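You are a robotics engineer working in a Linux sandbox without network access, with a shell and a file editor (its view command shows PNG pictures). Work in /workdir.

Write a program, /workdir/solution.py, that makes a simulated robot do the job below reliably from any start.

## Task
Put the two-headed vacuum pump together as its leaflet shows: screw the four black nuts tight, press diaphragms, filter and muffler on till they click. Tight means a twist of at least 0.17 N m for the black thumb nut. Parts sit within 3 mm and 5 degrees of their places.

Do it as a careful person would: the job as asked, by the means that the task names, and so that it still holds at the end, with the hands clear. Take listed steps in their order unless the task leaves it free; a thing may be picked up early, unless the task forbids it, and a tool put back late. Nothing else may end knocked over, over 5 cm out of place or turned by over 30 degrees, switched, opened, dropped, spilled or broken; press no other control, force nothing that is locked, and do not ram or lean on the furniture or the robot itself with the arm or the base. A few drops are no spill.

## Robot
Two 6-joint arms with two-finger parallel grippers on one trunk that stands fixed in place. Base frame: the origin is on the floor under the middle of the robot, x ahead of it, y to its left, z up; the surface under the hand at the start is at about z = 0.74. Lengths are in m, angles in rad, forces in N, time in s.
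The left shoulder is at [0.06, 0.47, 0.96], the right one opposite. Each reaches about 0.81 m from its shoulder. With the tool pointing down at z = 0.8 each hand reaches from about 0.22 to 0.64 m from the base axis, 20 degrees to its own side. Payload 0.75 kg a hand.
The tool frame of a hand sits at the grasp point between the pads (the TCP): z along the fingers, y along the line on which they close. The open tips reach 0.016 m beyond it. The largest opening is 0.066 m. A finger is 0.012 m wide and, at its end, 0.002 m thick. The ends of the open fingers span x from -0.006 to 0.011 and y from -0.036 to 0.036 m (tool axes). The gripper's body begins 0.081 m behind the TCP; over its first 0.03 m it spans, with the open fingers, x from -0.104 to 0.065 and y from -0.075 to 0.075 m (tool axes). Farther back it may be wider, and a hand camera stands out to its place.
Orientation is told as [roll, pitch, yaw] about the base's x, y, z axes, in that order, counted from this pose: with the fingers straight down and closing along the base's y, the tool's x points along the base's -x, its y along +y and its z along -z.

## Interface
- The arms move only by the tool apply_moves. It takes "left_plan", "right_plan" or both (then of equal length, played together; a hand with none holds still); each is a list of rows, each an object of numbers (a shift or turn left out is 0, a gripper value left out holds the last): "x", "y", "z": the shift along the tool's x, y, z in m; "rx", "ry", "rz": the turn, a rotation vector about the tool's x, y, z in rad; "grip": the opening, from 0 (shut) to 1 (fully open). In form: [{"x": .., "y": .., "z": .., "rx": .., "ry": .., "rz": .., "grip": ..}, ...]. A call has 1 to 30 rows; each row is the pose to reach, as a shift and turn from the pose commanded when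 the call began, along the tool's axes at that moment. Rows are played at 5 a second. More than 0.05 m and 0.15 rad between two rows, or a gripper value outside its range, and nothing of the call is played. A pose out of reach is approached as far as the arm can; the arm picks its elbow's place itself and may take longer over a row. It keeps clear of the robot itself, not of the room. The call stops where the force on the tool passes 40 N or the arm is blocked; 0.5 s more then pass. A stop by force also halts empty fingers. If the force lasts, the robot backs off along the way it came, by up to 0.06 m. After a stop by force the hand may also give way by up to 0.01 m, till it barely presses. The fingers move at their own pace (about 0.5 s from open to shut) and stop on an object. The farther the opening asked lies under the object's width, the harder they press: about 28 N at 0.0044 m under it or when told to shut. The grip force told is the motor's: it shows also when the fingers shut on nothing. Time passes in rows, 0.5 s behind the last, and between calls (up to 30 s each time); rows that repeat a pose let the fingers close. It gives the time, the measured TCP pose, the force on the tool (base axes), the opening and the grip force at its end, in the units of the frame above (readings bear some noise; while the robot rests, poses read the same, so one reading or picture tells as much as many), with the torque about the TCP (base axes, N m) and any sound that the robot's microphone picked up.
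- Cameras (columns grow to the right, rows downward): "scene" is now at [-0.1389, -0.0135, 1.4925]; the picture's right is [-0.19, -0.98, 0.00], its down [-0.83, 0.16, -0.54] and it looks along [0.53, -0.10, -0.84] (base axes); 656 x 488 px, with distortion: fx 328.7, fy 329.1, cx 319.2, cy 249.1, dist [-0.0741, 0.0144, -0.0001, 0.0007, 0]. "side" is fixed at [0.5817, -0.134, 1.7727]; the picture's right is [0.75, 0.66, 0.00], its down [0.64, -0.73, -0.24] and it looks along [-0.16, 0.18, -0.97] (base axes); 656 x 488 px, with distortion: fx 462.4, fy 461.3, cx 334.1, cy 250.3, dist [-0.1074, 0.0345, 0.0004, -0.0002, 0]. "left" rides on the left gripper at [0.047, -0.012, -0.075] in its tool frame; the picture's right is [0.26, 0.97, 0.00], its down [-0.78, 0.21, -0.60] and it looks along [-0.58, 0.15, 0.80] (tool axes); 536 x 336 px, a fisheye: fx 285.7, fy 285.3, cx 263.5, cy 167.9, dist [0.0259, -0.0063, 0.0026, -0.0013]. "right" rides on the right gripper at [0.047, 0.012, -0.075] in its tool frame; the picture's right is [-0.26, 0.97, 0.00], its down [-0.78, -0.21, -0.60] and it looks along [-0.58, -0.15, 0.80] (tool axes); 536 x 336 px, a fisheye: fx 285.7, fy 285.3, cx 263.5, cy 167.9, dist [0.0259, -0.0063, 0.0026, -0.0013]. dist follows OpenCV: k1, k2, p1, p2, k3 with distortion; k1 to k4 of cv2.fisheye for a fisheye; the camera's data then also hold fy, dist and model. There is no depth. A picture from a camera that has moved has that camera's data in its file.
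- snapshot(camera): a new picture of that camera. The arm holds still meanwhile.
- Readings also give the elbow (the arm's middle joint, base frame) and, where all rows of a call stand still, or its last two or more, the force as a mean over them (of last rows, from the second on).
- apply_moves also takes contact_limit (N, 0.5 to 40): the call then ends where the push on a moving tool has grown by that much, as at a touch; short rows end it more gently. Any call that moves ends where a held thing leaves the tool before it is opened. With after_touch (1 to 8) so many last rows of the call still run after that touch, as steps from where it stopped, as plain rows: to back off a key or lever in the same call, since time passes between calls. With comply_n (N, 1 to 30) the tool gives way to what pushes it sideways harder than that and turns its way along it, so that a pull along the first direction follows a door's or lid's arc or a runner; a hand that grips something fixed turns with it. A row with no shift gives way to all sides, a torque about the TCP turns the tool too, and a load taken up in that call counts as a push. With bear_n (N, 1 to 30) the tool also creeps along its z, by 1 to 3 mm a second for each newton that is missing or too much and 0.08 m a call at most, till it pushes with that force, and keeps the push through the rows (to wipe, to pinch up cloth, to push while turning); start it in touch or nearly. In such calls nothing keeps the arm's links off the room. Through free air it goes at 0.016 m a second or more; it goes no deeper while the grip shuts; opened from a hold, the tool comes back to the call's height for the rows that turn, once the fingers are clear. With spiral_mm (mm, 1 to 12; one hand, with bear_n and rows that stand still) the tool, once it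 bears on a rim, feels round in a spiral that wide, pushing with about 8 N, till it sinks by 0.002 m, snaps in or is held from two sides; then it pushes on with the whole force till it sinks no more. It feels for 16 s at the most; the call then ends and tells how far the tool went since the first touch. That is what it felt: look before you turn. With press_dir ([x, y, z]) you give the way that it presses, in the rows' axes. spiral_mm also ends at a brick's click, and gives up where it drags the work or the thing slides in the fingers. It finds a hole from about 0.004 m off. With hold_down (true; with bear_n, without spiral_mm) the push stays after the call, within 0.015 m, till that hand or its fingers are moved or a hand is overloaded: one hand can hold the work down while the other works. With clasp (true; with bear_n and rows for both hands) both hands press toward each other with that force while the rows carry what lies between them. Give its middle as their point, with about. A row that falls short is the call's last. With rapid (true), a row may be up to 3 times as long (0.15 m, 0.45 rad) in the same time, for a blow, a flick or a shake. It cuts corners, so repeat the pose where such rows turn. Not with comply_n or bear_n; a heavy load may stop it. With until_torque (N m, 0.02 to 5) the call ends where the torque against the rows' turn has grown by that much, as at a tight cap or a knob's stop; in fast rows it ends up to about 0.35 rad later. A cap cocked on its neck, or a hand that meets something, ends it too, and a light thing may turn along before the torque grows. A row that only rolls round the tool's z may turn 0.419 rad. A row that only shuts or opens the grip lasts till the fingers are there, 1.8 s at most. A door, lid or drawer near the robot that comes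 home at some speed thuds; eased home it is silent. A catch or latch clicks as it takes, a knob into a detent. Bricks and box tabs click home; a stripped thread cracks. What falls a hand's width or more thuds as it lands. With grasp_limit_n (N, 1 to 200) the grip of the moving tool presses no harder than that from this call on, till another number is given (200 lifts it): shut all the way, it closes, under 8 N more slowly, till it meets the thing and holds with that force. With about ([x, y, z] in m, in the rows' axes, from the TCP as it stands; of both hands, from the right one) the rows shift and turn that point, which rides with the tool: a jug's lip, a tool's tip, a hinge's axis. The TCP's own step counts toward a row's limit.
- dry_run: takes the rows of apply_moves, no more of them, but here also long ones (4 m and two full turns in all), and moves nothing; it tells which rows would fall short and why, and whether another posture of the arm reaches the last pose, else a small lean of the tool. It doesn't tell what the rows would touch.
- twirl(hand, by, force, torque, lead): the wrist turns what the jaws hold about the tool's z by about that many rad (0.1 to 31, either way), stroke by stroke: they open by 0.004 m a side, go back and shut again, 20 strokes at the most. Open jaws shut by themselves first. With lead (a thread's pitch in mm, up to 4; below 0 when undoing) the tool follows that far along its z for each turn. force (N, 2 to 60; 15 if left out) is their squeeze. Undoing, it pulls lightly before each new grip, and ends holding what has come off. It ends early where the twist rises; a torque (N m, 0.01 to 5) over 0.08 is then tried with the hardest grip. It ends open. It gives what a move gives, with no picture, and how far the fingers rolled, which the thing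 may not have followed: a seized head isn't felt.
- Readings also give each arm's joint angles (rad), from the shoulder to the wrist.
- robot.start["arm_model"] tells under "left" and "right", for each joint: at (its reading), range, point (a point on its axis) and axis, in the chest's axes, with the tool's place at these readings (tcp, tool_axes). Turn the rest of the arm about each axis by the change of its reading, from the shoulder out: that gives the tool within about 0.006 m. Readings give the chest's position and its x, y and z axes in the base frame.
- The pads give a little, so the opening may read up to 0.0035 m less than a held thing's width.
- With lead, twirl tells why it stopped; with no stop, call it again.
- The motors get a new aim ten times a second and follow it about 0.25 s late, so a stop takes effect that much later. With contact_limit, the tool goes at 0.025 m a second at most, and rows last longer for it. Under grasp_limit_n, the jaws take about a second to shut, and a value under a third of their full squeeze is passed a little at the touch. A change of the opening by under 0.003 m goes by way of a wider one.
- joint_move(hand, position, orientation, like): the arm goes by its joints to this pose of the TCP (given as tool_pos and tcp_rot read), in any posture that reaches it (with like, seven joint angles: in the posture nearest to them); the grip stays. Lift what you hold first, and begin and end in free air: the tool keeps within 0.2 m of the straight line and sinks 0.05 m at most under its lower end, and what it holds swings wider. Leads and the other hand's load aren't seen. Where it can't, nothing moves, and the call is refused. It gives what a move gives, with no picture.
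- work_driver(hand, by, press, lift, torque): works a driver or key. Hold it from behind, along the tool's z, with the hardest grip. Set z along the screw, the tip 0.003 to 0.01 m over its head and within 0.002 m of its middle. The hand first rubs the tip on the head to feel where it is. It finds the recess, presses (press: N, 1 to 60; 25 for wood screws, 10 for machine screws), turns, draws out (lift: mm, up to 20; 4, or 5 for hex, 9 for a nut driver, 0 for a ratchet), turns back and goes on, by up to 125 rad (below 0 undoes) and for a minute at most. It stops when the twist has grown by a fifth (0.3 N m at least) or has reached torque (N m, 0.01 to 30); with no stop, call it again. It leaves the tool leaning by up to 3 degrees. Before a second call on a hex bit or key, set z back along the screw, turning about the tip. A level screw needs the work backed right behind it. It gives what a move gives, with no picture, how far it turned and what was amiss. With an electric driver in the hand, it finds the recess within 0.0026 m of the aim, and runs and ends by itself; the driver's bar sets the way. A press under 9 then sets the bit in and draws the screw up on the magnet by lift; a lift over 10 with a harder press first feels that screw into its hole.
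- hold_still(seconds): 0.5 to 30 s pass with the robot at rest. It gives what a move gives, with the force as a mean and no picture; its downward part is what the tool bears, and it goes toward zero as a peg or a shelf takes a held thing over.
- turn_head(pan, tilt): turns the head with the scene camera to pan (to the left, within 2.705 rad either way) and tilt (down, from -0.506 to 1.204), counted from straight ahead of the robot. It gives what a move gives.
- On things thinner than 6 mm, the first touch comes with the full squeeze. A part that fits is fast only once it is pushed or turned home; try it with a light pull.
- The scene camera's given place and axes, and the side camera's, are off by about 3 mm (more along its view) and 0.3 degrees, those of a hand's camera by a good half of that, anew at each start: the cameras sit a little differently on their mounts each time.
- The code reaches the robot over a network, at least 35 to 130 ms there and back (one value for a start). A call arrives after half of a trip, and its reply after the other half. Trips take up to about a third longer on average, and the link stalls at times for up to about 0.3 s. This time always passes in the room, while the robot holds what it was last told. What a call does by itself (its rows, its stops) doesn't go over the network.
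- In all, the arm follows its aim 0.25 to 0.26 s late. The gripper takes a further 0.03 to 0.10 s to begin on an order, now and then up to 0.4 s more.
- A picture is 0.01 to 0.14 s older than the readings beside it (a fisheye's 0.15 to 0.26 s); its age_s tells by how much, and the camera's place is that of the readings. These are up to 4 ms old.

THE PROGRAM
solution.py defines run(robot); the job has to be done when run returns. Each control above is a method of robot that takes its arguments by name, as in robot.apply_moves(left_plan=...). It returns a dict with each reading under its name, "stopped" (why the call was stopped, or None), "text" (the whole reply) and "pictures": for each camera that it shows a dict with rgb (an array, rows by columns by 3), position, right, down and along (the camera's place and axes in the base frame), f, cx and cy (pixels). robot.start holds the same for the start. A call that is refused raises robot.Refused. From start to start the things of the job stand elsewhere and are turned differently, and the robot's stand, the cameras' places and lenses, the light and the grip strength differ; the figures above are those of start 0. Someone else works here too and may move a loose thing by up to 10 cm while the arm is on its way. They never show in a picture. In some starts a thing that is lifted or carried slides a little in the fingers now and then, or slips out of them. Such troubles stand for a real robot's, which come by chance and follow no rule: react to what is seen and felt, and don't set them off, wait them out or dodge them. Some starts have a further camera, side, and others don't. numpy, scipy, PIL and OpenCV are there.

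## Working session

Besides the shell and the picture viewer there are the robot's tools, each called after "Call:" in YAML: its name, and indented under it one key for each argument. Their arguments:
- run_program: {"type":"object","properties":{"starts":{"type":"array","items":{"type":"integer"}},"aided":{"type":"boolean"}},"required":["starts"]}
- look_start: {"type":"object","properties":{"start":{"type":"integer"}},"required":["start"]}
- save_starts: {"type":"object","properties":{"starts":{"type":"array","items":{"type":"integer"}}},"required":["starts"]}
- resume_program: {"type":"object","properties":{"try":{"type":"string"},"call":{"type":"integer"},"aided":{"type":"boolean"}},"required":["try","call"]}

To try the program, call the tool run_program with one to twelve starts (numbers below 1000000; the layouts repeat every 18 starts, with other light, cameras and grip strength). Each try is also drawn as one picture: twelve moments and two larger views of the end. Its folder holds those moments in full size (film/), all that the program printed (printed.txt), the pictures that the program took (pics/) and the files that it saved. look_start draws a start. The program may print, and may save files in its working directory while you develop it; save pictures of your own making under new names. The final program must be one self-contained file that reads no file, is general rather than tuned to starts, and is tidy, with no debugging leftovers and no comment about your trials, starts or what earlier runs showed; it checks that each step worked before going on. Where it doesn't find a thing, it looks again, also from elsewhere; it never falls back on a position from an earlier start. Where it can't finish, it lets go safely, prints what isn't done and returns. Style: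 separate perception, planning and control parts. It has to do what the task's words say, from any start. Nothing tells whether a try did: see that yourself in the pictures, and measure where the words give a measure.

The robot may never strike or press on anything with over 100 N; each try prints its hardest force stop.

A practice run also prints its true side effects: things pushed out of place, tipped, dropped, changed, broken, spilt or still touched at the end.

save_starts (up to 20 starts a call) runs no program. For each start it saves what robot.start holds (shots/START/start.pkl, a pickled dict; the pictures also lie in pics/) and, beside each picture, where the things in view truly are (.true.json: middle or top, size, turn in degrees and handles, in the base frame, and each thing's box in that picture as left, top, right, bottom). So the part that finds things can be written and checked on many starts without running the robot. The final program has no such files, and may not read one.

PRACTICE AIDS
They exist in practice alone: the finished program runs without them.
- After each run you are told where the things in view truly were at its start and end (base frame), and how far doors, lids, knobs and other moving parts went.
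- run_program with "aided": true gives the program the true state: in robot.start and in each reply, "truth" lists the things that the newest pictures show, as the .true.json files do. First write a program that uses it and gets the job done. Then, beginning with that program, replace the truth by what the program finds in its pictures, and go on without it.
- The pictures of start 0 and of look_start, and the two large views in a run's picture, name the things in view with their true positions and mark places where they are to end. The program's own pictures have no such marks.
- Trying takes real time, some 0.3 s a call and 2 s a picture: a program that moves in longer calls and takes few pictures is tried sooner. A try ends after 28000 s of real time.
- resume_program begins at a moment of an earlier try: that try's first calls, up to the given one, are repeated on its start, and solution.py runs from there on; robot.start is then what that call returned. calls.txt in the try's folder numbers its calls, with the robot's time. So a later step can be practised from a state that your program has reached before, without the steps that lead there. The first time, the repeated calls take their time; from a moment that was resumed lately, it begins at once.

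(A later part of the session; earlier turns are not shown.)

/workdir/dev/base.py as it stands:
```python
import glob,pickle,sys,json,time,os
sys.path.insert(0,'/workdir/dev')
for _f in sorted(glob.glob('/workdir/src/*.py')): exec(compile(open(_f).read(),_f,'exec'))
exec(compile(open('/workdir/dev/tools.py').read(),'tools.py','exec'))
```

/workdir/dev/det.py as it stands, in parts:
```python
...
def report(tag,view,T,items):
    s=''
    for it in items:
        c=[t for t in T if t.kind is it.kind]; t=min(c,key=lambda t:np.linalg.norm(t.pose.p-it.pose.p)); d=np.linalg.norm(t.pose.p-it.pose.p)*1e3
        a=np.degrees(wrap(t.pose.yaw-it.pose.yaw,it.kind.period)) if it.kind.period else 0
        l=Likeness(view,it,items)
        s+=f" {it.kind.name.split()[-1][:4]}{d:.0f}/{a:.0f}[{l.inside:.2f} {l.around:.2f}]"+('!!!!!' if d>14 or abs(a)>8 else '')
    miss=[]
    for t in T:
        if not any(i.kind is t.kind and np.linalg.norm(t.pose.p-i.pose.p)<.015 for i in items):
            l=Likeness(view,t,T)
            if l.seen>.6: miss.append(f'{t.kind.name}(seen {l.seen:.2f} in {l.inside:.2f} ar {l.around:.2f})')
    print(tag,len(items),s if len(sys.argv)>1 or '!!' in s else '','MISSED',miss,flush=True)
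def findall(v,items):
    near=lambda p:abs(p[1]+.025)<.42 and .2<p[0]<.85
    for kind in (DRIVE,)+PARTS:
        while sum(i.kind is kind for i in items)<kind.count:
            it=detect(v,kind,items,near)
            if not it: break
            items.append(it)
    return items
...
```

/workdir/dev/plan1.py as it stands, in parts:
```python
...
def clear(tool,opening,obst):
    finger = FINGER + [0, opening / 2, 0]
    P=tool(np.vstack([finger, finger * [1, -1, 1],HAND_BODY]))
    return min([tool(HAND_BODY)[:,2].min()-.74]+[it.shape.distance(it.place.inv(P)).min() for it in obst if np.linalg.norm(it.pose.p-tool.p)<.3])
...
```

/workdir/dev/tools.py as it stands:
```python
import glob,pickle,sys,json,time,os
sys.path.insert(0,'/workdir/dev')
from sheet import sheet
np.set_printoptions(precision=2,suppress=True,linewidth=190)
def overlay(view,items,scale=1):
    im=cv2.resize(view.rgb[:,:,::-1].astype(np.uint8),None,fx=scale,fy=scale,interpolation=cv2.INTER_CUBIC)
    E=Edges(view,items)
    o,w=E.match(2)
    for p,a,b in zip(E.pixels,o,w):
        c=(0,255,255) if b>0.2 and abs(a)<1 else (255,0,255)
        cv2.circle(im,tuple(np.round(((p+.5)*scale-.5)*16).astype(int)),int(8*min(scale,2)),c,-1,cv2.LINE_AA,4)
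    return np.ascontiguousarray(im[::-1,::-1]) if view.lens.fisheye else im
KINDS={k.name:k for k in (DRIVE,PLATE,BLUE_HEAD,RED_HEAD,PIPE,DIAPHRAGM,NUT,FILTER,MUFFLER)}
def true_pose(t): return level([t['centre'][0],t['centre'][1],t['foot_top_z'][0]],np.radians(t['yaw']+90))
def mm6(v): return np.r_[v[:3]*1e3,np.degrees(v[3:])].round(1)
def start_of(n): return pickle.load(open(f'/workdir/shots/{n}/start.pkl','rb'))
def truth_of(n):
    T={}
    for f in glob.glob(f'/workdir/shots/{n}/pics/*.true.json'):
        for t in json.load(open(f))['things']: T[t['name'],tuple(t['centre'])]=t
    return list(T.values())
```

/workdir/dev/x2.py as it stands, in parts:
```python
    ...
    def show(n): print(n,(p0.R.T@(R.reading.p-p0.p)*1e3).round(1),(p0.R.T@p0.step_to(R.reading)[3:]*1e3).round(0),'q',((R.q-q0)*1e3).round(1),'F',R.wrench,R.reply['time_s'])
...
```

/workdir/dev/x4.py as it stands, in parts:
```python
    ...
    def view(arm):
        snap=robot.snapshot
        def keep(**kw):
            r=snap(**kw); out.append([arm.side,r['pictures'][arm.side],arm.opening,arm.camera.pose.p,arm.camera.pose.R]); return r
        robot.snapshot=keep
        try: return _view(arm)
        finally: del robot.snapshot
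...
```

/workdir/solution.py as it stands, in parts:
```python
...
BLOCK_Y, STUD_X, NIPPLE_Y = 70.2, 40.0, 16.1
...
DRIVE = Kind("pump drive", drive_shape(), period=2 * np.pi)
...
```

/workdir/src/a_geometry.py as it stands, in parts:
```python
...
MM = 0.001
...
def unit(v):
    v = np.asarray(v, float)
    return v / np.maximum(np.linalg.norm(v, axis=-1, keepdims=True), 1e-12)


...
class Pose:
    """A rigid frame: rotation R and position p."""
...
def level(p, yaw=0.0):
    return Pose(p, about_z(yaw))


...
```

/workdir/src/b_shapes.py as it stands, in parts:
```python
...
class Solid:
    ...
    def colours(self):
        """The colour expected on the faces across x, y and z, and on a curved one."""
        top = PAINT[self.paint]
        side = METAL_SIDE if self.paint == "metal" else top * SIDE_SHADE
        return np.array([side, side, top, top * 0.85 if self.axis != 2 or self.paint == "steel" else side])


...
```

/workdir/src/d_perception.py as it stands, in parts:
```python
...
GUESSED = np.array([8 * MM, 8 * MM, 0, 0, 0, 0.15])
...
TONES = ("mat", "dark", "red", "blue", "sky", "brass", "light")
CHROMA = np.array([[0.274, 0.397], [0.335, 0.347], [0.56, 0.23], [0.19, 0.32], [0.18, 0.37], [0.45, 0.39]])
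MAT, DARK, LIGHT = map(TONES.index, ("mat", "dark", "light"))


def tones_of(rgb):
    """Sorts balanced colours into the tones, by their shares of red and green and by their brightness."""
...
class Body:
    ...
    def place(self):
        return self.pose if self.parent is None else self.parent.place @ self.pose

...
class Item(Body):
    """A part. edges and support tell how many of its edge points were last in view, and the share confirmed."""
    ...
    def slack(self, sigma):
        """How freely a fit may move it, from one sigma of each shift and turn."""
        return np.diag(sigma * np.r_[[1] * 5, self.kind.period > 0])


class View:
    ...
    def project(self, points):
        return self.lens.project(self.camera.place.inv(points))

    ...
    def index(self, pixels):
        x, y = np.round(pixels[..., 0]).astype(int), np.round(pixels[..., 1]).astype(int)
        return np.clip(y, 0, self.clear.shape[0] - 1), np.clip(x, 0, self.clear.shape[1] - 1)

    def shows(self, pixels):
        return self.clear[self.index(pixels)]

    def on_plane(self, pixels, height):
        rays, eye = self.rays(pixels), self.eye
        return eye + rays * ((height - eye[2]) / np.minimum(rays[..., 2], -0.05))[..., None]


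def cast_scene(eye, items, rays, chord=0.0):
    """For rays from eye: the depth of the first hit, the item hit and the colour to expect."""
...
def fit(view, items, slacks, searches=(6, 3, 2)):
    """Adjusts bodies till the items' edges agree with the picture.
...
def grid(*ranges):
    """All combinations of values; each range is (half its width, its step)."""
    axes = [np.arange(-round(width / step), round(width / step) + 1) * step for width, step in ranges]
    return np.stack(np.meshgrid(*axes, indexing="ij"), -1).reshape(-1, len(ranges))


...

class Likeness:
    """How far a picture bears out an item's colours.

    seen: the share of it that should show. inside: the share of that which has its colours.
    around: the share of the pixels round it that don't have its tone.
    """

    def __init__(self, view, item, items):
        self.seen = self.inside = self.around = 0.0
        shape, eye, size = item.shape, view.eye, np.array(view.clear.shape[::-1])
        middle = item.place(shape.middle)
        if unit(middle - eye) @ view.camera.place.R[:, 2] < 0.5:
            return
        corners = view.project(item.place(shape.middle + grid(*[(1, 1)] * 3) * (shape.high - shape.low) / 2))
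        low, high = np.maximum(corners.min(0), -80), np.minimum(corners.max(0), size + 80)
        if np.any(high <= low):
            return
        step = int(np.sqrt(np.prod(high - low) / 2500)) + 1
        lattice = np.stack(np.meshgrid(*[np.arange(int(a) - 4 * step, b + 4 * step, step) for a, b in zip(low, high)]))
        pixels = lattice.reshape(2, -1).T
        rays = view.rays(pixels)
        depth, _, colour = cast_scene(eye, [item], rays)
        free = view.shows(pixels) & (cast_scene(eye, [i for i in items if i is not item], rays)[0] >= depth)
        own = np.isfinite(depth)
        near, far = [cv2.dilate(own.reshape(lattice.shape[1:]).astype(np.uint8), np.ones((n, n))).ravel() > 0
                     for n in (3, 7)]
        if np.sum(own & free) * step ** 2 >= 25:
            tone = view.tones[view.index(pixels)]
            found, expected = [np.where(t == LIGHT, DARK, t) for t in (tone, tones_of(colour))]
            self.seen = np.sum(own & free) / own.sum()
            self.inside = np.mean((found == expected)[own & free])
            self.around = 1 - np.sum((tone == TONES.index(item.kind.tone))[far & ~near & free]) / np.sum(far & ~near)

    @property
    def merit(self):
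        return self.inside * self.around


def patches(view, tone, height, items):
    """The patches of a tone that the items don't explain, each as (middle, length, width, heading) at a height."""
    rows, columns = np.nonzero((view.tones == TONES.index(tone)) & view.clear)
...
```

View /workdir/dev/out/a.png

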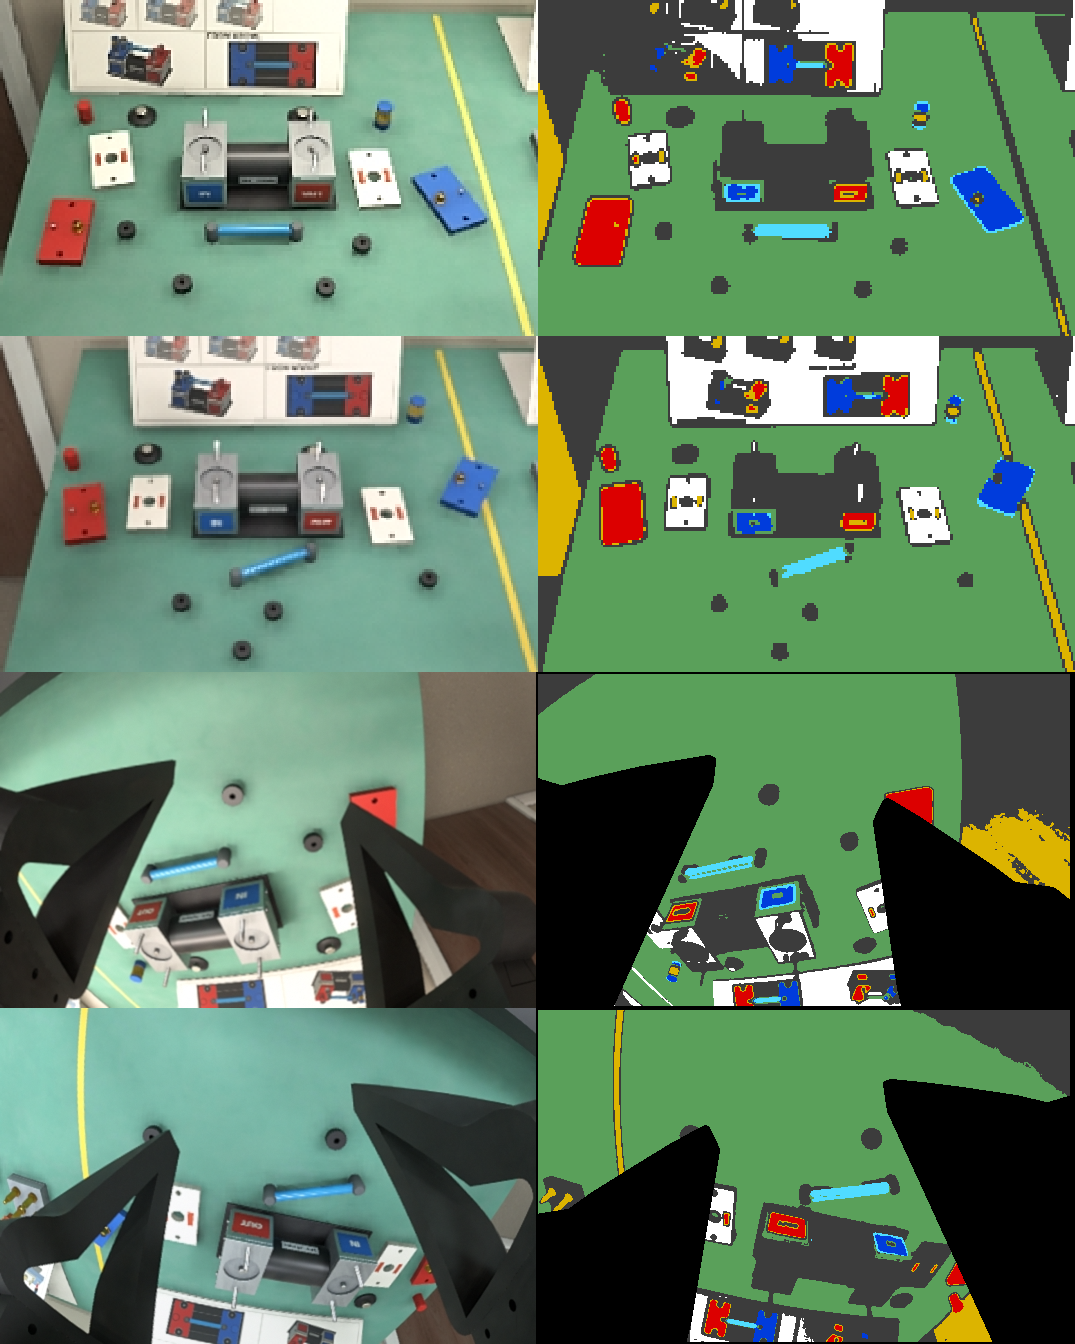

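```bash
cd /workdir; python3 - <<'E'
s=open('src/d_perception.py').read()
a=s.index('class Likeness:')
s=s[:a]+'''class Likeness:
    """How far a picture bears out an item's colours.

    seen: the share of it, and of the pixels round it, that should show. inside: how well it has its colours there.
    around: the share of the pixels round it that don't have its tone.
    """

    def __init__(self, view, item, items):
        self.seen = self.inside = self.around = 0.0
        shape, eye, size = item.shape, view.eye, np.array(view.clear.shape[::-1])
        if unit(item.place(shape.middle) - eye) @ view.camera.place.R[:, 2] < 0.5:
            return
        corners = view.project(item.place(shape.middle + grid(*[(1, 1)] * 3) * (shape.high - shape.low) / 2))
        low, high = np.maximum(corners.min(0), -80), np.minimum(corners.max(0), size + 80)
        if np.any(high <= low):
            return
        step = int(np.sqrt(np.prod(high - low) / 2500)) + 1
        lattice = np.stack(np.meshgrid(*[np.arange(int(a) - 4 * step, b + 4 * step, step) for a, b in zip(low, high)]))
        pixels = lattice.reshape(2, -1).T
        rays = view.rays(pixels)
        depth, _, colour = cast_scene(eye, [item], rays)
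        free = view.shows(pixels) & (cast_scene(eye, [i for i in items if i is not item], rays)[0] >= depth)
        own = np.isfinite(depth)
        near, far = [cv2.dilate(own.reshape(lattice.shape[1:]).astype(np.uint8), np.ones((n, n))).ravel() > 0
                     for n in (3, 7)]
        if np.sum(own & free) * step ** 2 >= 25:
            found, expected, ring = KIN[view.tones[view.index(pixels)]], KIN[tones_of(colour)], far & ~near
            self.seen = np.mean(free[own | ring])
            self.inside = np.mean(np.where(found == expected, 1.0, 0.4 * (found != MAT))[own & free])
            self.around = 1 - np.sum(found[ring & free] == KIN[TONES.index(item.kind.tone)]) / (np.sum(ring & free) + 1)

    @property
    def merit(self):
        return self.inside * self.around


def patches(view, chosen, height):
    """The patches of the chosen pixels, laid out at a height: (middle, length, heading) of each."""
    mask = cv2.morphologyEx(chosen.astype(np.uint8), cv2.MORPH_OPEN, np.ones((2, 2)))
    contours, tree = cv2.findContours(mask, cv2.RETR_CCOMP, cv2.CHAIN_APPROX_NONE)
    found = []
    for number, contour in enumerate(contours):
        if len(contour) > 7 and tree[0, number, 3] < 0:
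            middle, sides, angle = cv2.minAreaRect(view.on_plane(contour[:, 0] - 0.5, height)[:, :2].astype(np.float32))
            found.append((np.array(middle), max(sides), np.radians(angle + 90 * (sides[1] > sides[0]))))
    return found


def unexplained(view, items):
    """The pixels that show neither the mat nor a known item."""
    strange, covered = (view.tones != MAT) & view.clear, np.zeros(view.clear.shape, np.uint8)
    rows, columns = np.nonzero(strange)
    if len(rows):
        covered[rows, columns] = cast_scene(view.eye, items, view.rays(np.column_stack([columns, rows])))[1] >= 0
    return strange & ~cv2.dilate(covered, np.ones((5, 5))).astype(bool)


def guesses(view, kind, strange):
    """Poses at which a part of this kind may be lying."""
    def toned(name):
        return patches(view, strange & (view.tones == TONES.index(name)), TABLE + kind.mark)

    if kind is DRIVE:
        reds, blues = [[middle for middle, length, _ in toned(name) if 0.02 < length < 0.1] for name in ("red", "blue")]
        return [level([*(red + blue) / 2, TABLE], np.arctan2(red[0] - blue[0], blue[1] - red[1])) @ Pose([0.05, 0, 0])
                for red in reds for blue in blues if abs(np.linalg.norm(red - blue) - 2 * BLOCK_Y * MM) < 0.02]
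    size, height = np.max((kind.shape.high - kind.shape.low)[:2]), kind.shape.high[2]
    found = toned(kind.tone) + patches(view, strange, TABLE + min(kind.mark, height / 2))
    return [level([*middle, TABLE], heading + kind.across + extra) for middle, length, heading in found
            for extra in ((0, np.pi) if kind.period > np.pi else (0,))
            if 0.45 * size < length < 1.25 * size + 2.5 * height]


def detect(view, kind, poses, items):
    """The part of this kind that the picture shows best near one of these poses, or None."""
    best, best_merit = None, 0.0
    for pose in poses:
        item = Item(kind, pose)
        close = [other for other in items if np.linalg.norm(other.place.p - pose.p) < 0.3]
        if Likeness(view, item, close).merit < 0.45:
            continue
        fit(view, close + [item], {item: item.slack(GUESSED)}, (5, 3, 2, 2))
        like = Likeness(view, item, close)
        merit = like.merit + 0.2 * item.support
        if like.seen > 0.7 and like.inside > 0.62 and like.around > 0.8 and item.support > 0.6 and merit > best_merit:
            best, best_merit = item, merit
    return best
'''
s=s.replace('''MAT, DARK, LIGHT = map(TONES.index, ("mat", "dark", "light"))
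''','''MAT, DARK, LIGHT = map(TONES.index, ("mat", "dark", "light"))
KIN = np.array([TONES.index({"light": "dark", "sky": "blue"}.get(name, name)) for name in TONES])
''')
open('src/d_perception.py','w').write(s)
s=open('dev/det.py').read()
s=s.replace('''    for kind in (DRIVE,)+PARTS:
        while sum(i.kind is kind for i in items)<kind.count:
            it=detect(v,kind,items,near)
            if not it: break
            items.append(it)''','''    strange=unexplained(v,items)
    for kind in (DRIVE,)+PARTS:
        while sum(i.kind is kind for i in items)<kind.count:
            it=detect(v,kind,[p for p in guesses(v,kind,strange) if near(p.p)],items)
            if not it: break
            items.append(it); strange=unexplained(v,items)''').replace('l.seen>.6','l.seen>.8').replace('d>14','d>16')
open('dev/det.py','w').write(s)
E
cd dev; time python3 det.py
```

```text
start0 scene 11  MISSED ['valve plate(seen 1.00 in 0.77 ar 0.74)', 'inlet filter(seen 1.00 in 0.35 ar 0.98)']
start1 scene 12  MISSED ['pump diaphragm(seen 0.84 in 1.00 ar 0.26)', 'inlet filter(seen 1.00 in 0.47 ar 1.00)']
start2 scene 13  MISSED ['pump diaphragm(seen 1.00 in 0.77 ar 0.62)']
start3 scene 13  MISSED ['inlet filter(seen 1.00 in 0.53 ar 1.00)']
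start4 scene 11  plat4/1[0.96 1.00] head4/-0[0.95 1.00] head4/-0[0.92 1.00] pipe3/-1[0.87 1.00] diap2/0[0.94 0.94] filt3/0[0.71 1.00] muff408/0[0.73 0.91]!!!!! nut3/0[0.93 1.00] nut4/0[0.85 1.00] nut3/0[0.82 1.00] nut3/0[0.78 1.00] MISSED ['valve plate(seen 1.00 in 0.92 ar 0.80)', 'pump diaphragm(seen 0.85 in 1.00 ar 0.02)', 'exhaust muffler(seen 1.00 in 0.62 ar 1.00)', 'pump drive(seen 0.98 in 0.91 ar 1.00)']
start5 scene 14  MISSED []
start6 scene 11  MISSED ['valve plate(seen 0.98 in 0.89 ar 0.73)', 'pump diaphragm(seen 0.91 in 0.96 ar 0.24)', 'pump drive(seen 1.00 in 0.91 ar 1.00)']
start7 scene 12  MISSED ['valve plate(seen 1.00 in 0.96 ar 0.91)', 'pump diaphragm(seen 1.00 in 0.93 ar 0.75)']
start8 scene 8  MISSED ['valve plate(seen 1.00 in 0.89 ar 0.80)', 'valve plate(seen 1.00 in 0.87 ar 0.83)', 'pump diaphragm(seen 0.87 in 0.86 ar 0.84)', 'pump diaphragm(seen 1.00 in 0.81 ar 0.44)', 'inlet filter(seen 1.00 in 0.53 ar 1.00)', 'pump drive(seen 0.99 in 0.85 ar 1.00)']
start9 scene 12  MISSED ['inlet filter(seen 1.00 in 0.39 ar 1.00)']
start10 scene 12  MISSED ['inlet filter(seen 1.00 in 0.40 ar 1.00)']
start11 scene 11  MISSED ['valve plate(seen 1.00 in 0.91 ar 0.68)', 'pump diaphragm(seen 0.98 in 0.86 ar 0.36)', 'inlet filter(seen 1.00 in 0.44 ar 1.00)']
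start12 scene 12  MISSED ['pump diaphragm(seen 1.00 in 0.98 ar 0.43)', 'inlet filter(seen 1.00 in 0.48 ar 1.00)']
start13 scene 13  MISSED []
start14 scene 9  MISSED ['valve plate(seen 1.00 in 0.85 ar 0.76)', 'pump diaphragm(seen 0.92 in 0.72 ar 0.98)', 'inlet filter(seen 1.00 in 0.40 ar 1.00)', 'pump drive(seen 0.98 in 0.86 ar 1.00)']
start15 scene 12  MISSED ['pump diaphragm(seen 0.96 in 0.90 ar 0.34)', 'pump drive(seen 0.99 in 0.87 ar 1.00)']
start16 scene 12  MISSED ['pump diaphragm(seen 1.00 in 0.92 ar 0.77)']
start17 scene 10  MISSED ['valve plate(seen 1.00 in 0.90 ar 0.78)', 'pump diaphragm(seen 0.97 in 0.87 ar 0.91)', 'pump diaphragm(seen 1.00 in 0.98 ar 0.30)', 'pump drive(seen 0.98 in 0.88 ar 1.00)']
0 0 scene 13  MISSED []
0 1 left 7  MISSED []
0 2 left 5  MISSED []
0 3 left 5  MISSED []
0 4 left 4  MISSED ['black thumb nut(seen 0.91 in 0.91 ar 0.73)']
0 5 left 7  MISSED []
0 6 right 6  MISSED []
0 7 right 3  MISSED []
0 8 right 5  MISSED []
0 9 right 4  MISSED []
0 10 right 7  MISSED []
1.0254590511322021
9 0 scene 13  MISSED []
9 1 left 5  MISSED []
9 2 left 4  driv0/0[0.84 1.00] diap1/0[0.99 1.00] diap1/0[0.96 1.00] muff201/0[0.67 0.85]!!!!! MISSED []
9 3 left 2  MISSED []
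9 4 left 3  MISSED []
9 5 left 7  driv0/0[0.90 0.99] plat1/-0[0.97 1.00] pipe1/0[0.96 1.00] diap1/0[0.98 1.00] muff198/0[0.62 0.86]!!!!! nut1/0[0.95 0.96] nut1/0[0.90 0.95] MISSED []
9 6 right 7  MISSED []
9 7 right 4  MISSED []
9 8 right 3  MISSED ['exhaust muffler(seen 0.91 in 0.90 ar 0.92)']
9 9 right 4  MISSED []
9 10 right 6  MISSED []
1.1853997707366943
10 0 scene 13  driv11/-0[0.91 1.00] plat13/1[0.96 1.00] plat9/-0[0.96 1.00] head14/-1[0.93 1.00] head8/0[0.93 1.00] pipe10/-0[0.77 1.00] diap9/0[0.94 1.00] filt17/0[0.69 1.00]!!!!! muff7/0[0.88 1.00] nut8/0[0.83 1.00] nut8/0[0.77 1.00] nut9/0[0.74 1.00] nut12/0[0.71 1.00] MISSED ['inlet filter(seen 1.00 in 0.34 ar 0.92)']
10 1 left 8  MISSED []
10 2 left 6  MISSED []
10 3 left 4  MISSED []
10 4 left 4  MISSED []
10 5 left 6  MISSED []
10 6 right 5  MISSED ['black thumb nut(seen 0.88 in 0.96 ar 0.94)']
10 7 right 3  MISSED []
10 8 right 3  MISSED ['black thumb nut(seen 1.00 in 0.97 ar 0.71)', 'exhaust muffler(seen 1.00 in 0.91 ar 0.99)']
10 9 right 4  MISSED []
10 10 right 6  MISSED []
1.1313695907592773
13 0 scene 13  MISSED []
13 1 left 7  MISSED []
13 2 left 8  driv0/0[0.85 1.00] head1/-0[0.92 1.00] diap1/0[0.99 1.00] diap1/0[0.98 1.00] filt2/0[0.86 1.00] muff215/0[0.67 0.84]!!!!! nut0/0[0.90 0.90] nut1/0[0.88 0.92] MISSED []
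13 3 left 3  MISSED []
13 4 left 3  MISSED []
13 5 left 7  driv0/0[0.91 0.99] plat0/-1[0.98 0.90] pipe1/-1[0.89 1.00] diap0/0[0.97 1.00] filt0/0[0.82 1.00] muff259/0[0.75 0.90]!!!!! nut0/0[0.93 1.00] MISSED []
13 6 right 5  MISSED []
13 7 right 3  MISSED []
13 8 right 3  MISSED ['black thumb nut(seen 1.00 in 0.93 ar 0.78)', 'exhaust muffler(seen 0.93 in 0.91 ar 1.00)']
13 9 right 4  MISSED []
13 10 right 5  MISSED []
1.3736648559570312
real	1m34.510s
user	2m11.138s
sys	0m1.519s
```

```bash
cd /workdir; wc -l src/*.py dev/*.py; cat dev/build.py
```

```text
   142 src/a_geometry.py
   135 src/b_shapes.py
    77 src/c_parts.py
   379 src/d_perception.py
   203 src/e_planning.py
   174 src/f_control.py
   104 src/g_job.py
    12 dev/an1.py
    15 dev/an2.py
     4 dev/an3.py
     4 dev/base.py
     6 dev/build.py
    25 dev/calib.py
    44 dev/calib2.py
    28 dev/col.py
     9 dev/crop.py
    38 dev/det.py
    20 dev/det2.py
    48 dev/devlog.py
    27 dev/errm.py
    45 dev/fing.py
    32 dev/hand0.py
    71 dev/lib.py
    11 dev/m1.py
     8 dev/m2.py
    64 dev/m3.py
    72 dev/m4.py
    41 dev/m5.py
    26 dev/models.py
    14 dev/plan0.py
    29 dev/plan1.py
    12 dev/pnp0.py
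    14 dev/sheet.py
    21 dev/tools.py
    27 dev/x1.py
    16 dev/x2.py
    38 dev/x3.py
    29 dev/x4.py
    15 dev/x5.py
    13 dev/x_hand.py
    15 dev/zoom.py
  2107 total
import sys,glob
src=''.join(open(f).read() for f in sorted(glob.glob('/workdir/src/*.py')))
if len(sys.argv)>1:
    src+='\n\n'+open('/workdir/dev/tools.py').read()+''.join(open('/workdir/dev/'+f).read() for f in sys.argv[1:])
open('/workdir/solution.py','w').write(src)
compile(src,'solution.py','exec')
```

```bash
cd /workdir; cat src/a_geometry.py src/b_shapes.py src/c_parts.py
```

```text
"""Assembles the two-headed vacuum pump in the order of its leaflet.

The parts are found by fitting their shapes to the pictures. Every fine move is
measured in the hand's own camera, since the arm's readings are too coarse for it.
"""
import cv2
import numpy as np
from scipy.spatial.transform import Rotation


class Trouble(Exception):
    """A step did not work."""


# ======================================================================
# Geometry
# ======================================================================

MM = 0.001
UP = np.array([0.0, 0.0, 1.0])
TOOL_DOWN = np.diag([-1.0, 1.0, -1.0])


def turn(vector):
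    """The rotation matrix of a rotation vector."""
    return cv2.Rodrigues(np.array(vector, float))[0]


def turn_vector(matrix):
    return Rotation.from_matrix(matrix).as_rotvec()


def about_z(angle):
    return turn([0.0, 0.0, angle])


def unit(v):
    v = np.asarray(v, float)
    return v / np.maximum(np.linalg.norm(v, axis=-1, keepdims=True), 1e-12)


def wrap(angle, period=2 * np.pi):
    return (angle + period / 2) % period - period / 2


def shortest_turn(a, b):
    """The least rotation that takes direction a to direction b."""
    axis = np.cross(a, b)
    return turn(unit(axis) * np.arctan2(np.linalg.norm(axis), a @ b))


class Pose:
    """A rigid frame: rotation R and position p."""

    def __init__(self, p=(0, 0, 0), R=None):
        self.p = np.array(p, float)
        self.R = np.eye(3) if R is None else np.array(R, float)

    def __matmul__(self, other):
        return Pose(self.p + self.R @ other.p, self.R @ other.R)

    def __call__(self, points):
        return np.asarray(points, float) @ self.R.T + self.p

    @property
    def inv(self):
        return Pose(-self.R.T @ self.p, self.R.T)

    @property
    def yaw(self):
        return np.arctan2(self.R[1, 0] - self.R[0, 1], self.R[0, 0] + self.R[1, 1])

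    @property
    def lean(self):
        return np.arccos(np.clip(self.R[2, 2], -1, 1))

    def shifted(self, shift):
        return Pose(self.p + shift, self.R)

    def moved(self, step):
        """Shifted by step[:3] and turned about its origin by step[3:], in the parent's axes."""
        return Pose(self.p + step[:3], turn(step[3:]) @ self.R)

    def step_to(self, other):
        return np.r_[other.p - self.p, turn_vector(other.R @ self.R.T)]

    def swung(self, centre, vector):
        R = turn(vector)
        return Pose(centre + R @ (self.p - centre), R @ self.R)


def level(p, yaw=0.0):
    return Pose(p, about_z(yaw))


def span(a, b):
    """How far two poses are apart, with the turn counted as a length."""
    step = a.step_to(b)
    return np.linalg.norm(step[:3]) + 0.15 * np.linalg.norm(step[3:])


def orthonormal(matrix):
    u, _, v = np.linalg.svd(matrix)
    return u @ v


class Lens:
    """Maps points in a camera's axes to pixels and back."""

    def __init__(self, picture):
        self.focal = np.array([picture["f"], picture.get("fy", picture["f"])])
        self.centre = np.array([picture["cx"], picture["cy"]])
        self.dist = np.array(picture.get("dist", np.zeros(5)), float)
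        self.fisheye = picture.get("model") == "fisheye"
        self.matrix = np.array([[self.focal[0], 0, self.centre[0]], [0, self.focal[1], self.centre[1]], [0, 0, 1]])

    def project(self, points):
        xy, z, k = points[..., :2], points[..., 2:], self.dist
        if self.fisheye:
            r = np.maximum(np.linalg.norm(xy, axis=-1, keepdims=True), 1e-9)
            a = np.minimum(np.arctan2(r, z), 1.5)
            s = a * a
            flat = xy / r * a * (1 + s * (k[0] + s * (k[1] + s * (k[2] + s * k[3]))))
        else:
            flat = np.clip(xy / np.maximum(z, 1e-6), -2, 2)
            x, y = flat[..., :1], flat[..., 1:]
            s = x * x + y * y
            skew = np.concatenate([2 * k[2] * x * y + k[3] * (s + 2 * x * x),
                                   2 * k[3] * x * y + k[2] * (s + 2 * y * y)], -1)
            flat = flat * (1 + s * (k[0] + s * (k[1] + s * k[4]))) + skew
        return flat * self.focal + self.centre

    def rays(self, pixels):
        pixels = np.asarray(pixels, float)
        undo = cv2.fisheye.undistortPoints if self.fisheye else cv2.undistortPoints
        flat = undo(np.ascontiguousarray(pixels).reshape(-1, 1, 2), self.matrix, self.dist).reshape(pixels.shape)
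        return unit(np.concatenate([flat, np.ones_like(flat[..., :1])], -1))


def camera_pose(picture):
    return Pose(picture["position"], orthonormal(np.column_stack([picture[k] for k in ("right", "down", "along")])))


# ======================================================================
# Shapes: the parts as boxes and cylinders
# ======================================================================

PAINT = {name: np.array(rgb, float) for name, rgb in dict(
    mat=(112, 162, 134), white=(240, 235, 225), red=(195, 55, 50), blue=(62, 98, 195), black=(58, 56, 56),
    metal=(175, 172, 170), brass=(165, 130, 50), sky=(70, 165, 235), orange=(220, 90, 60), hole=(28, 28, 28),
    grey=(100, 100, 102), steel=(150, 148, 146)).items()}
METAL_SIDE = np.array([80.0, 108.0, 98.0])
SIDE_SHADE = 0.6
THIN = 0.2


class Solid:
    """A box, or a cylinder along one axis. Sizes are given in mm. Marks are very thin solids."""

    def __init__(self, low, high, paint, axis=None, edges=True):
        low, high = np.array(low, float) * MM, np.array(high, float) * MM
        self.centre, self.half = (low + high) / 2, (high - low) / 2
        self.paint, self.axis, self.edges = paint, axis, edges
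        self.order = [0, 1, 2] if axis is None else [(axis + 1) % 3, (axis + 2) % 3, axis]

    def outline(self, eye, spacing):
        """Points on the edges that may show from eye, and their tangents."""
        h = self.half[self.order]
        flat = h < THIN * MM

        def along(length):
            n = int(np.clip(length / spacing, 3, 60))
            return (np.arange(n) + 0.5) / n

        points, tangents = [], []
        if self.axis is None:
            for a in np.flatnonzero(~flat):
                b, c = (a + 1) % 3, (a + 2) % 3
                for sb in ((0,) if flat[b] else (-1, 1)):
                    for sc in ((0,) if flat[c] else (-1, 1)):
                        s = along(2 * h[a])
                        line = np.zeros((len(s), 3))
                        line[:, a], line[:, b], line[:, c] = (2 * s - 1) * h[a], sb * h[b], sc * h[c]
                        points.append(line)
                        tangents.append(np.tile(np.eye(3)[a], (len(s), 1)))
        else:
            a = 2 * np.pi * along(max(2 * np.pi * h[0], 10 * spacing))
            for end in ((0,) if flat[2] else (-1, 1)):
                points.append(np.column_stack([h[0] * np.cos(a), h[0] * np.sin(a), 0 * a + end * h[2]]))
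                tangents.append(np.column_stack([-np.sin(a), np.cos(a), 0 * a]))
            e = (eye - self.centre)[self.order]
            if not flat[2] and np.hypot(e[0], e[1]) > h[0] * 1.01:
                s = along(2 * h[2])
                for side in (-1, 1):
                    a = np.arctan2(e[1], e[0]) + side * np.arccos(h[0] / np.hypot(e[0], e[1]))
                    points.append(np.column_stack([0 * s + h[0] * np.cos(a), 0 * s + h[0] * np.sin(a),
                                                   (2 * s - 1) * h[2]]))
                    tangents.append(np.tile(UP, (len(s), 1)))
        back = np.argsort(self.order)
        return np.vstack(points)[:, back] + self.centre, np.vstack(tangents)[:, back]

    def pierce(self, eye, rays):
        """Where the rays enter and leave, and the axis of the face they enter (3 for a curved one)."""
        o, h = (eye - self.centre)[self.order], self.half[self.order]
        d = rays[:, self.order]
        d = np.where(np.abs(d) < 1e-9, 1e-9, d)
        mid, span = -o / d, h / np.abs(d)
        enter, leave = mid - span, mid + span
        if self.axis is None:
            return enter.max(1), leave.min(1), enter.argmax(1)
        a = d[:, 0] ** 2 + d[:, 1] ** 2
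        b = (d[:, 0] * o[0] + d[:, 1] * o[1]) / a
        square = b * b - (o[0] ** 2 + o[1] ** 2 - h[0] ** 2) / a
        root = np.sqrt(np.maximum(square, 0))
        out = np.where(square > 0, np.minimum(root - b, leave[:, 2]), -np.inf)
        return np.maximum(-b - root, enter[:, 2]), out, np.where(enter[:, 2] > -b - root, self.axis, 3)

    def distance(self, points):
        """The signed distance of points from the surface."""
        h = self.half[self.order]
        d = (points - self.centre)[..., self.order]
        if self.axis is None:
            d = np.abs(d) - h
        else:
            d = np.stack([np.hypot(d[..., 0], d[..., 1]) - h[0], np.abs(d[..., 2]) - h[2]], -1)
        return np.linalg.norm(np.maximum(d, 0), axis=-1) + np.minimum(d.max(-1), 0)

    def colours(self):
        """The colour expected on the faces across x, y and z, and on a curved one."""
        top = PAINT[self.paint]
        side = METAL_SIDE if self.paint == "metal" else top * SIDE_SHADE
        return np.array([side, side, top, top * 0.85 if self.axis != 2 or self.paint == "steel" else side])


def box(x, y, z, paint, edges=True):
    return Solid((x[0], y[0], z[0]), (x[1], y[1], z[1]), paint, None, edges)


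def post(x, y, radius, z, paint, edges=True):
    return Solid((x - radius, y - radius, z[0]), (x + radius, y + radius, z[1]), paint, 2, edges)


def disc(x, y, radius, z, paint):
    return post(x, y, radius, (z, z + THIN / 2), paint)


def roller(y, z, radius, paint):
    return Solid((-radius, y[0], z - radius), (radius, y[1], z + radius), paint, 1)


class Shape:
    """A rigid set of solids. Its origin is the middle of its underside."""

    def __init__(self, solids):
        self.solids = list(solids)
        self.low = np.min([s.centre - s.half for s in self.solids], 0)
        self.high = np.max([s.centre + s.half for s in self.solids], 0)
        self.middle = (self.low + self.high) / 2
        self.radius = np.linalg.norm(self.high - self.low) / 2
        self.colours = np.array([s.colours() for s in self.solids])

    def outline(self, eye, spacing):
        pieces = [s.outline(eye, spacing) for s in self.solids if s.edges]
        return np.vstack([p for p, _ in pieces]), np.vstack([t for _, t in pieces])

    def cast(self, eye, rays, chord=0.0):
        """For each unit ray: the distance to the first hit (inf for none), the solid and the face."""
        depth, which, face = np.full(len(rays), np.inf), np.full(len(rays), -1), np.zeros(len(rays), int)
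        for i, solid in enumerate(self.solids):
            enter, leave, side = solid.pierce(eye, rays)
            hit = (leave - enter > chord) & (enter > 0) & (enter < depth)
            depth[hit], which[hit], face[hit] = enter[hit], i, side[hit]
        return depth, which, face

    def distance(self, points):
        return np.min([s.distance(points) for s in self.solids if s.half.min() > THIN * MM], 0)


# ======================================================================
# The parts of the pump and where they belong (mm; x ahead, y to the left)
# ======================================================================

TABLE = 0.74
BLOCK_Y, STUD_X, NIPPLE_Y = 70.2, 40.0, 16.1
BLOCK_TOP, PLATE_TOP, HEAD_TOP, STUD_TOP = 66.0, 76.0, 88.0, 100.0


def drive_shape():
    solids = [box((-53.9, 53.9), (-105.2, 105.2), (0, 5.9), "black"), roller((-42.2, 42.2), 36.3, 27.8, "black")]
    for y, label in ((BLOCK_Y, "blue"), (-BLOCK_Y, "red")):
        solids += [box((-49.9, 49.9), (y - 28, y + 28), (5.9, 64.9), "metal"), disc(0, y, 22.9, 64.9, "steel"),
                   box((-50.0, -49.9), (y - 23.2, y + 23.2), (14.4, 50.9), label), disc(0, y, 3.9, 67.7, "steel")]
        solids += [post(x, y, 2.9, (64.9, 98.4), "steel") for x in (-STUD_X, STUD_X)]
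    return Shape(solids)


def plate_shape():
    return Shape([box((-50.1, 50.1), (-28.1, 28.1), (0, 9.6), "white"), disc(0, 0, 9.5, 9.6, "hole")]
                 + [disc(x, 0, 3.45, 9.6, "hole") for x in (-STUD_X, STUD_X)]
                 + [box((-11.8, 11.8), y, (9.6, 9.7), "orange") for y in ((14.2, 21.8), (-21.8, -14.2))])


def head_shape(paint, y):
    """y is the place of the brass nipple; the steel one stands opposite."""
    return Shape([box((-50, 50), (-28, 28), (0, 11.4), paint), post(0, y, 7.7, (11.4, 14.2), "brass"),
                  post(0, y, 4.8, (14.2, 23.4), "brass"), disc(0, y, 2.8, 25.0, "hole"),
                  post(0, -y, 3.0, (11.4, 19.0), "steel", False), disc(0, -y, 1.75, 19.9, "hole")]
                 + [disc(x, 0, 3.7, 11.4, "hole") for x in (-STUD_X, STUD_X)])


def pipe_shape():
    ends = (NIPPLE_Y - BLOCK_Y, BLOCK_Y - NIPPLE_Y)
    return Shape([roller(ends, 17.1, 5.7, "sky")] + [post(0, y, 8.45, (0, 22.4), "grey") for y in ends]
                 + [disc(0, y, 6.0, 25.6, "grey") for y in ends])


def diaphragm_shape():
    return Shape([post(0, 0, 21.9, (0, 3.5), "black"), post(0, 0, 7.85, (3.5, 13.2), "black", False),
                  disc(0, 0, 7.85, 13.2, "metal")])


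def nut_shape():
    return Shape([post(0, 0, 8.0, (0, 5.3), "black", False), post(0, 0, 11.7, (5.3, 14.4), "black"),
                  disc(0, 0, 3.15, 14.4, "hole")])


def filter_shape():
    return Shape([post(0, 0, 11.8, (0, 11.4), "blue"), post(0, 0, 11.4, (11.4, 35.8), "brass"),
                  post(0, 0, 11.9, (35.8, 38.5), "blue")])


class Kind:
    """A sort of part. Lengths are given in mm.

    tone, mark: the colour by which it is picked out, and the height of that colour's middle.
    width: across the grip. tips: how high over its underside the finger ends may reach down to.
    period: the turn after which it looks the same (0 for a round one). across: the hand's heading to it.
    """

    def __init__(self, name, shape, count, tone, mark, width=0.0, tips=0.0, period=0.0, across=0.0):
        self.name, self.shape, self.count, self.tone, self.mark = name, shape, count, tone, mark * MM
        self.width, self.tips, self.period, self.across = width * MM, tips * MM, period, across


DRIVE = Kind("pump drive", drive_shape(), 1, "red", 32.6, period=2 * np.pi)
DIAPHRAGM = Kind("pump diaphragm", diaphragm_shape(), 2, "dark", 2, 15.7, 5.0)
PLATE = Kind("valve plate", plate_shape(), 2, "light", 9, 56, 2.0, np.pi)
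BLUE_HEAD = Kind("blue pump head", head_shape("blue", NIPPLE_Y), 1, "blue", 7, 56, 2.0, 2 * np.pi)
RED_HEAD = Kind("red pump head", head_shape("red", -NIPPLE_Y), 1, "red", 7, 56, 2.0, 2 * np.pi)
NUT = Kind("black thumb nut", nut_shape(), 4, "dark", 9, 23.5, 3.5)
PIPE = Kind("link pipe", pipe_shape(), 1, "sky", 17, 11.4, 8.0, np.pi, np.pi / 2)
FILTER = Kind("inlet filter", filter_shape(), 1, "blue", 38, 23.0, 20.0)
MUFFLER = Kind("exhaust muffler", Shape([post(0, 0, 10.1, (0, 29.7), "red")]), 1, "red", 15, 20.3, 13.0)
PARTS = (PLATE, BLUE_HEAD, RED_HEAD, PIPE, DIAPHRAGM, FILTER, MUFFLER, NUT)
```

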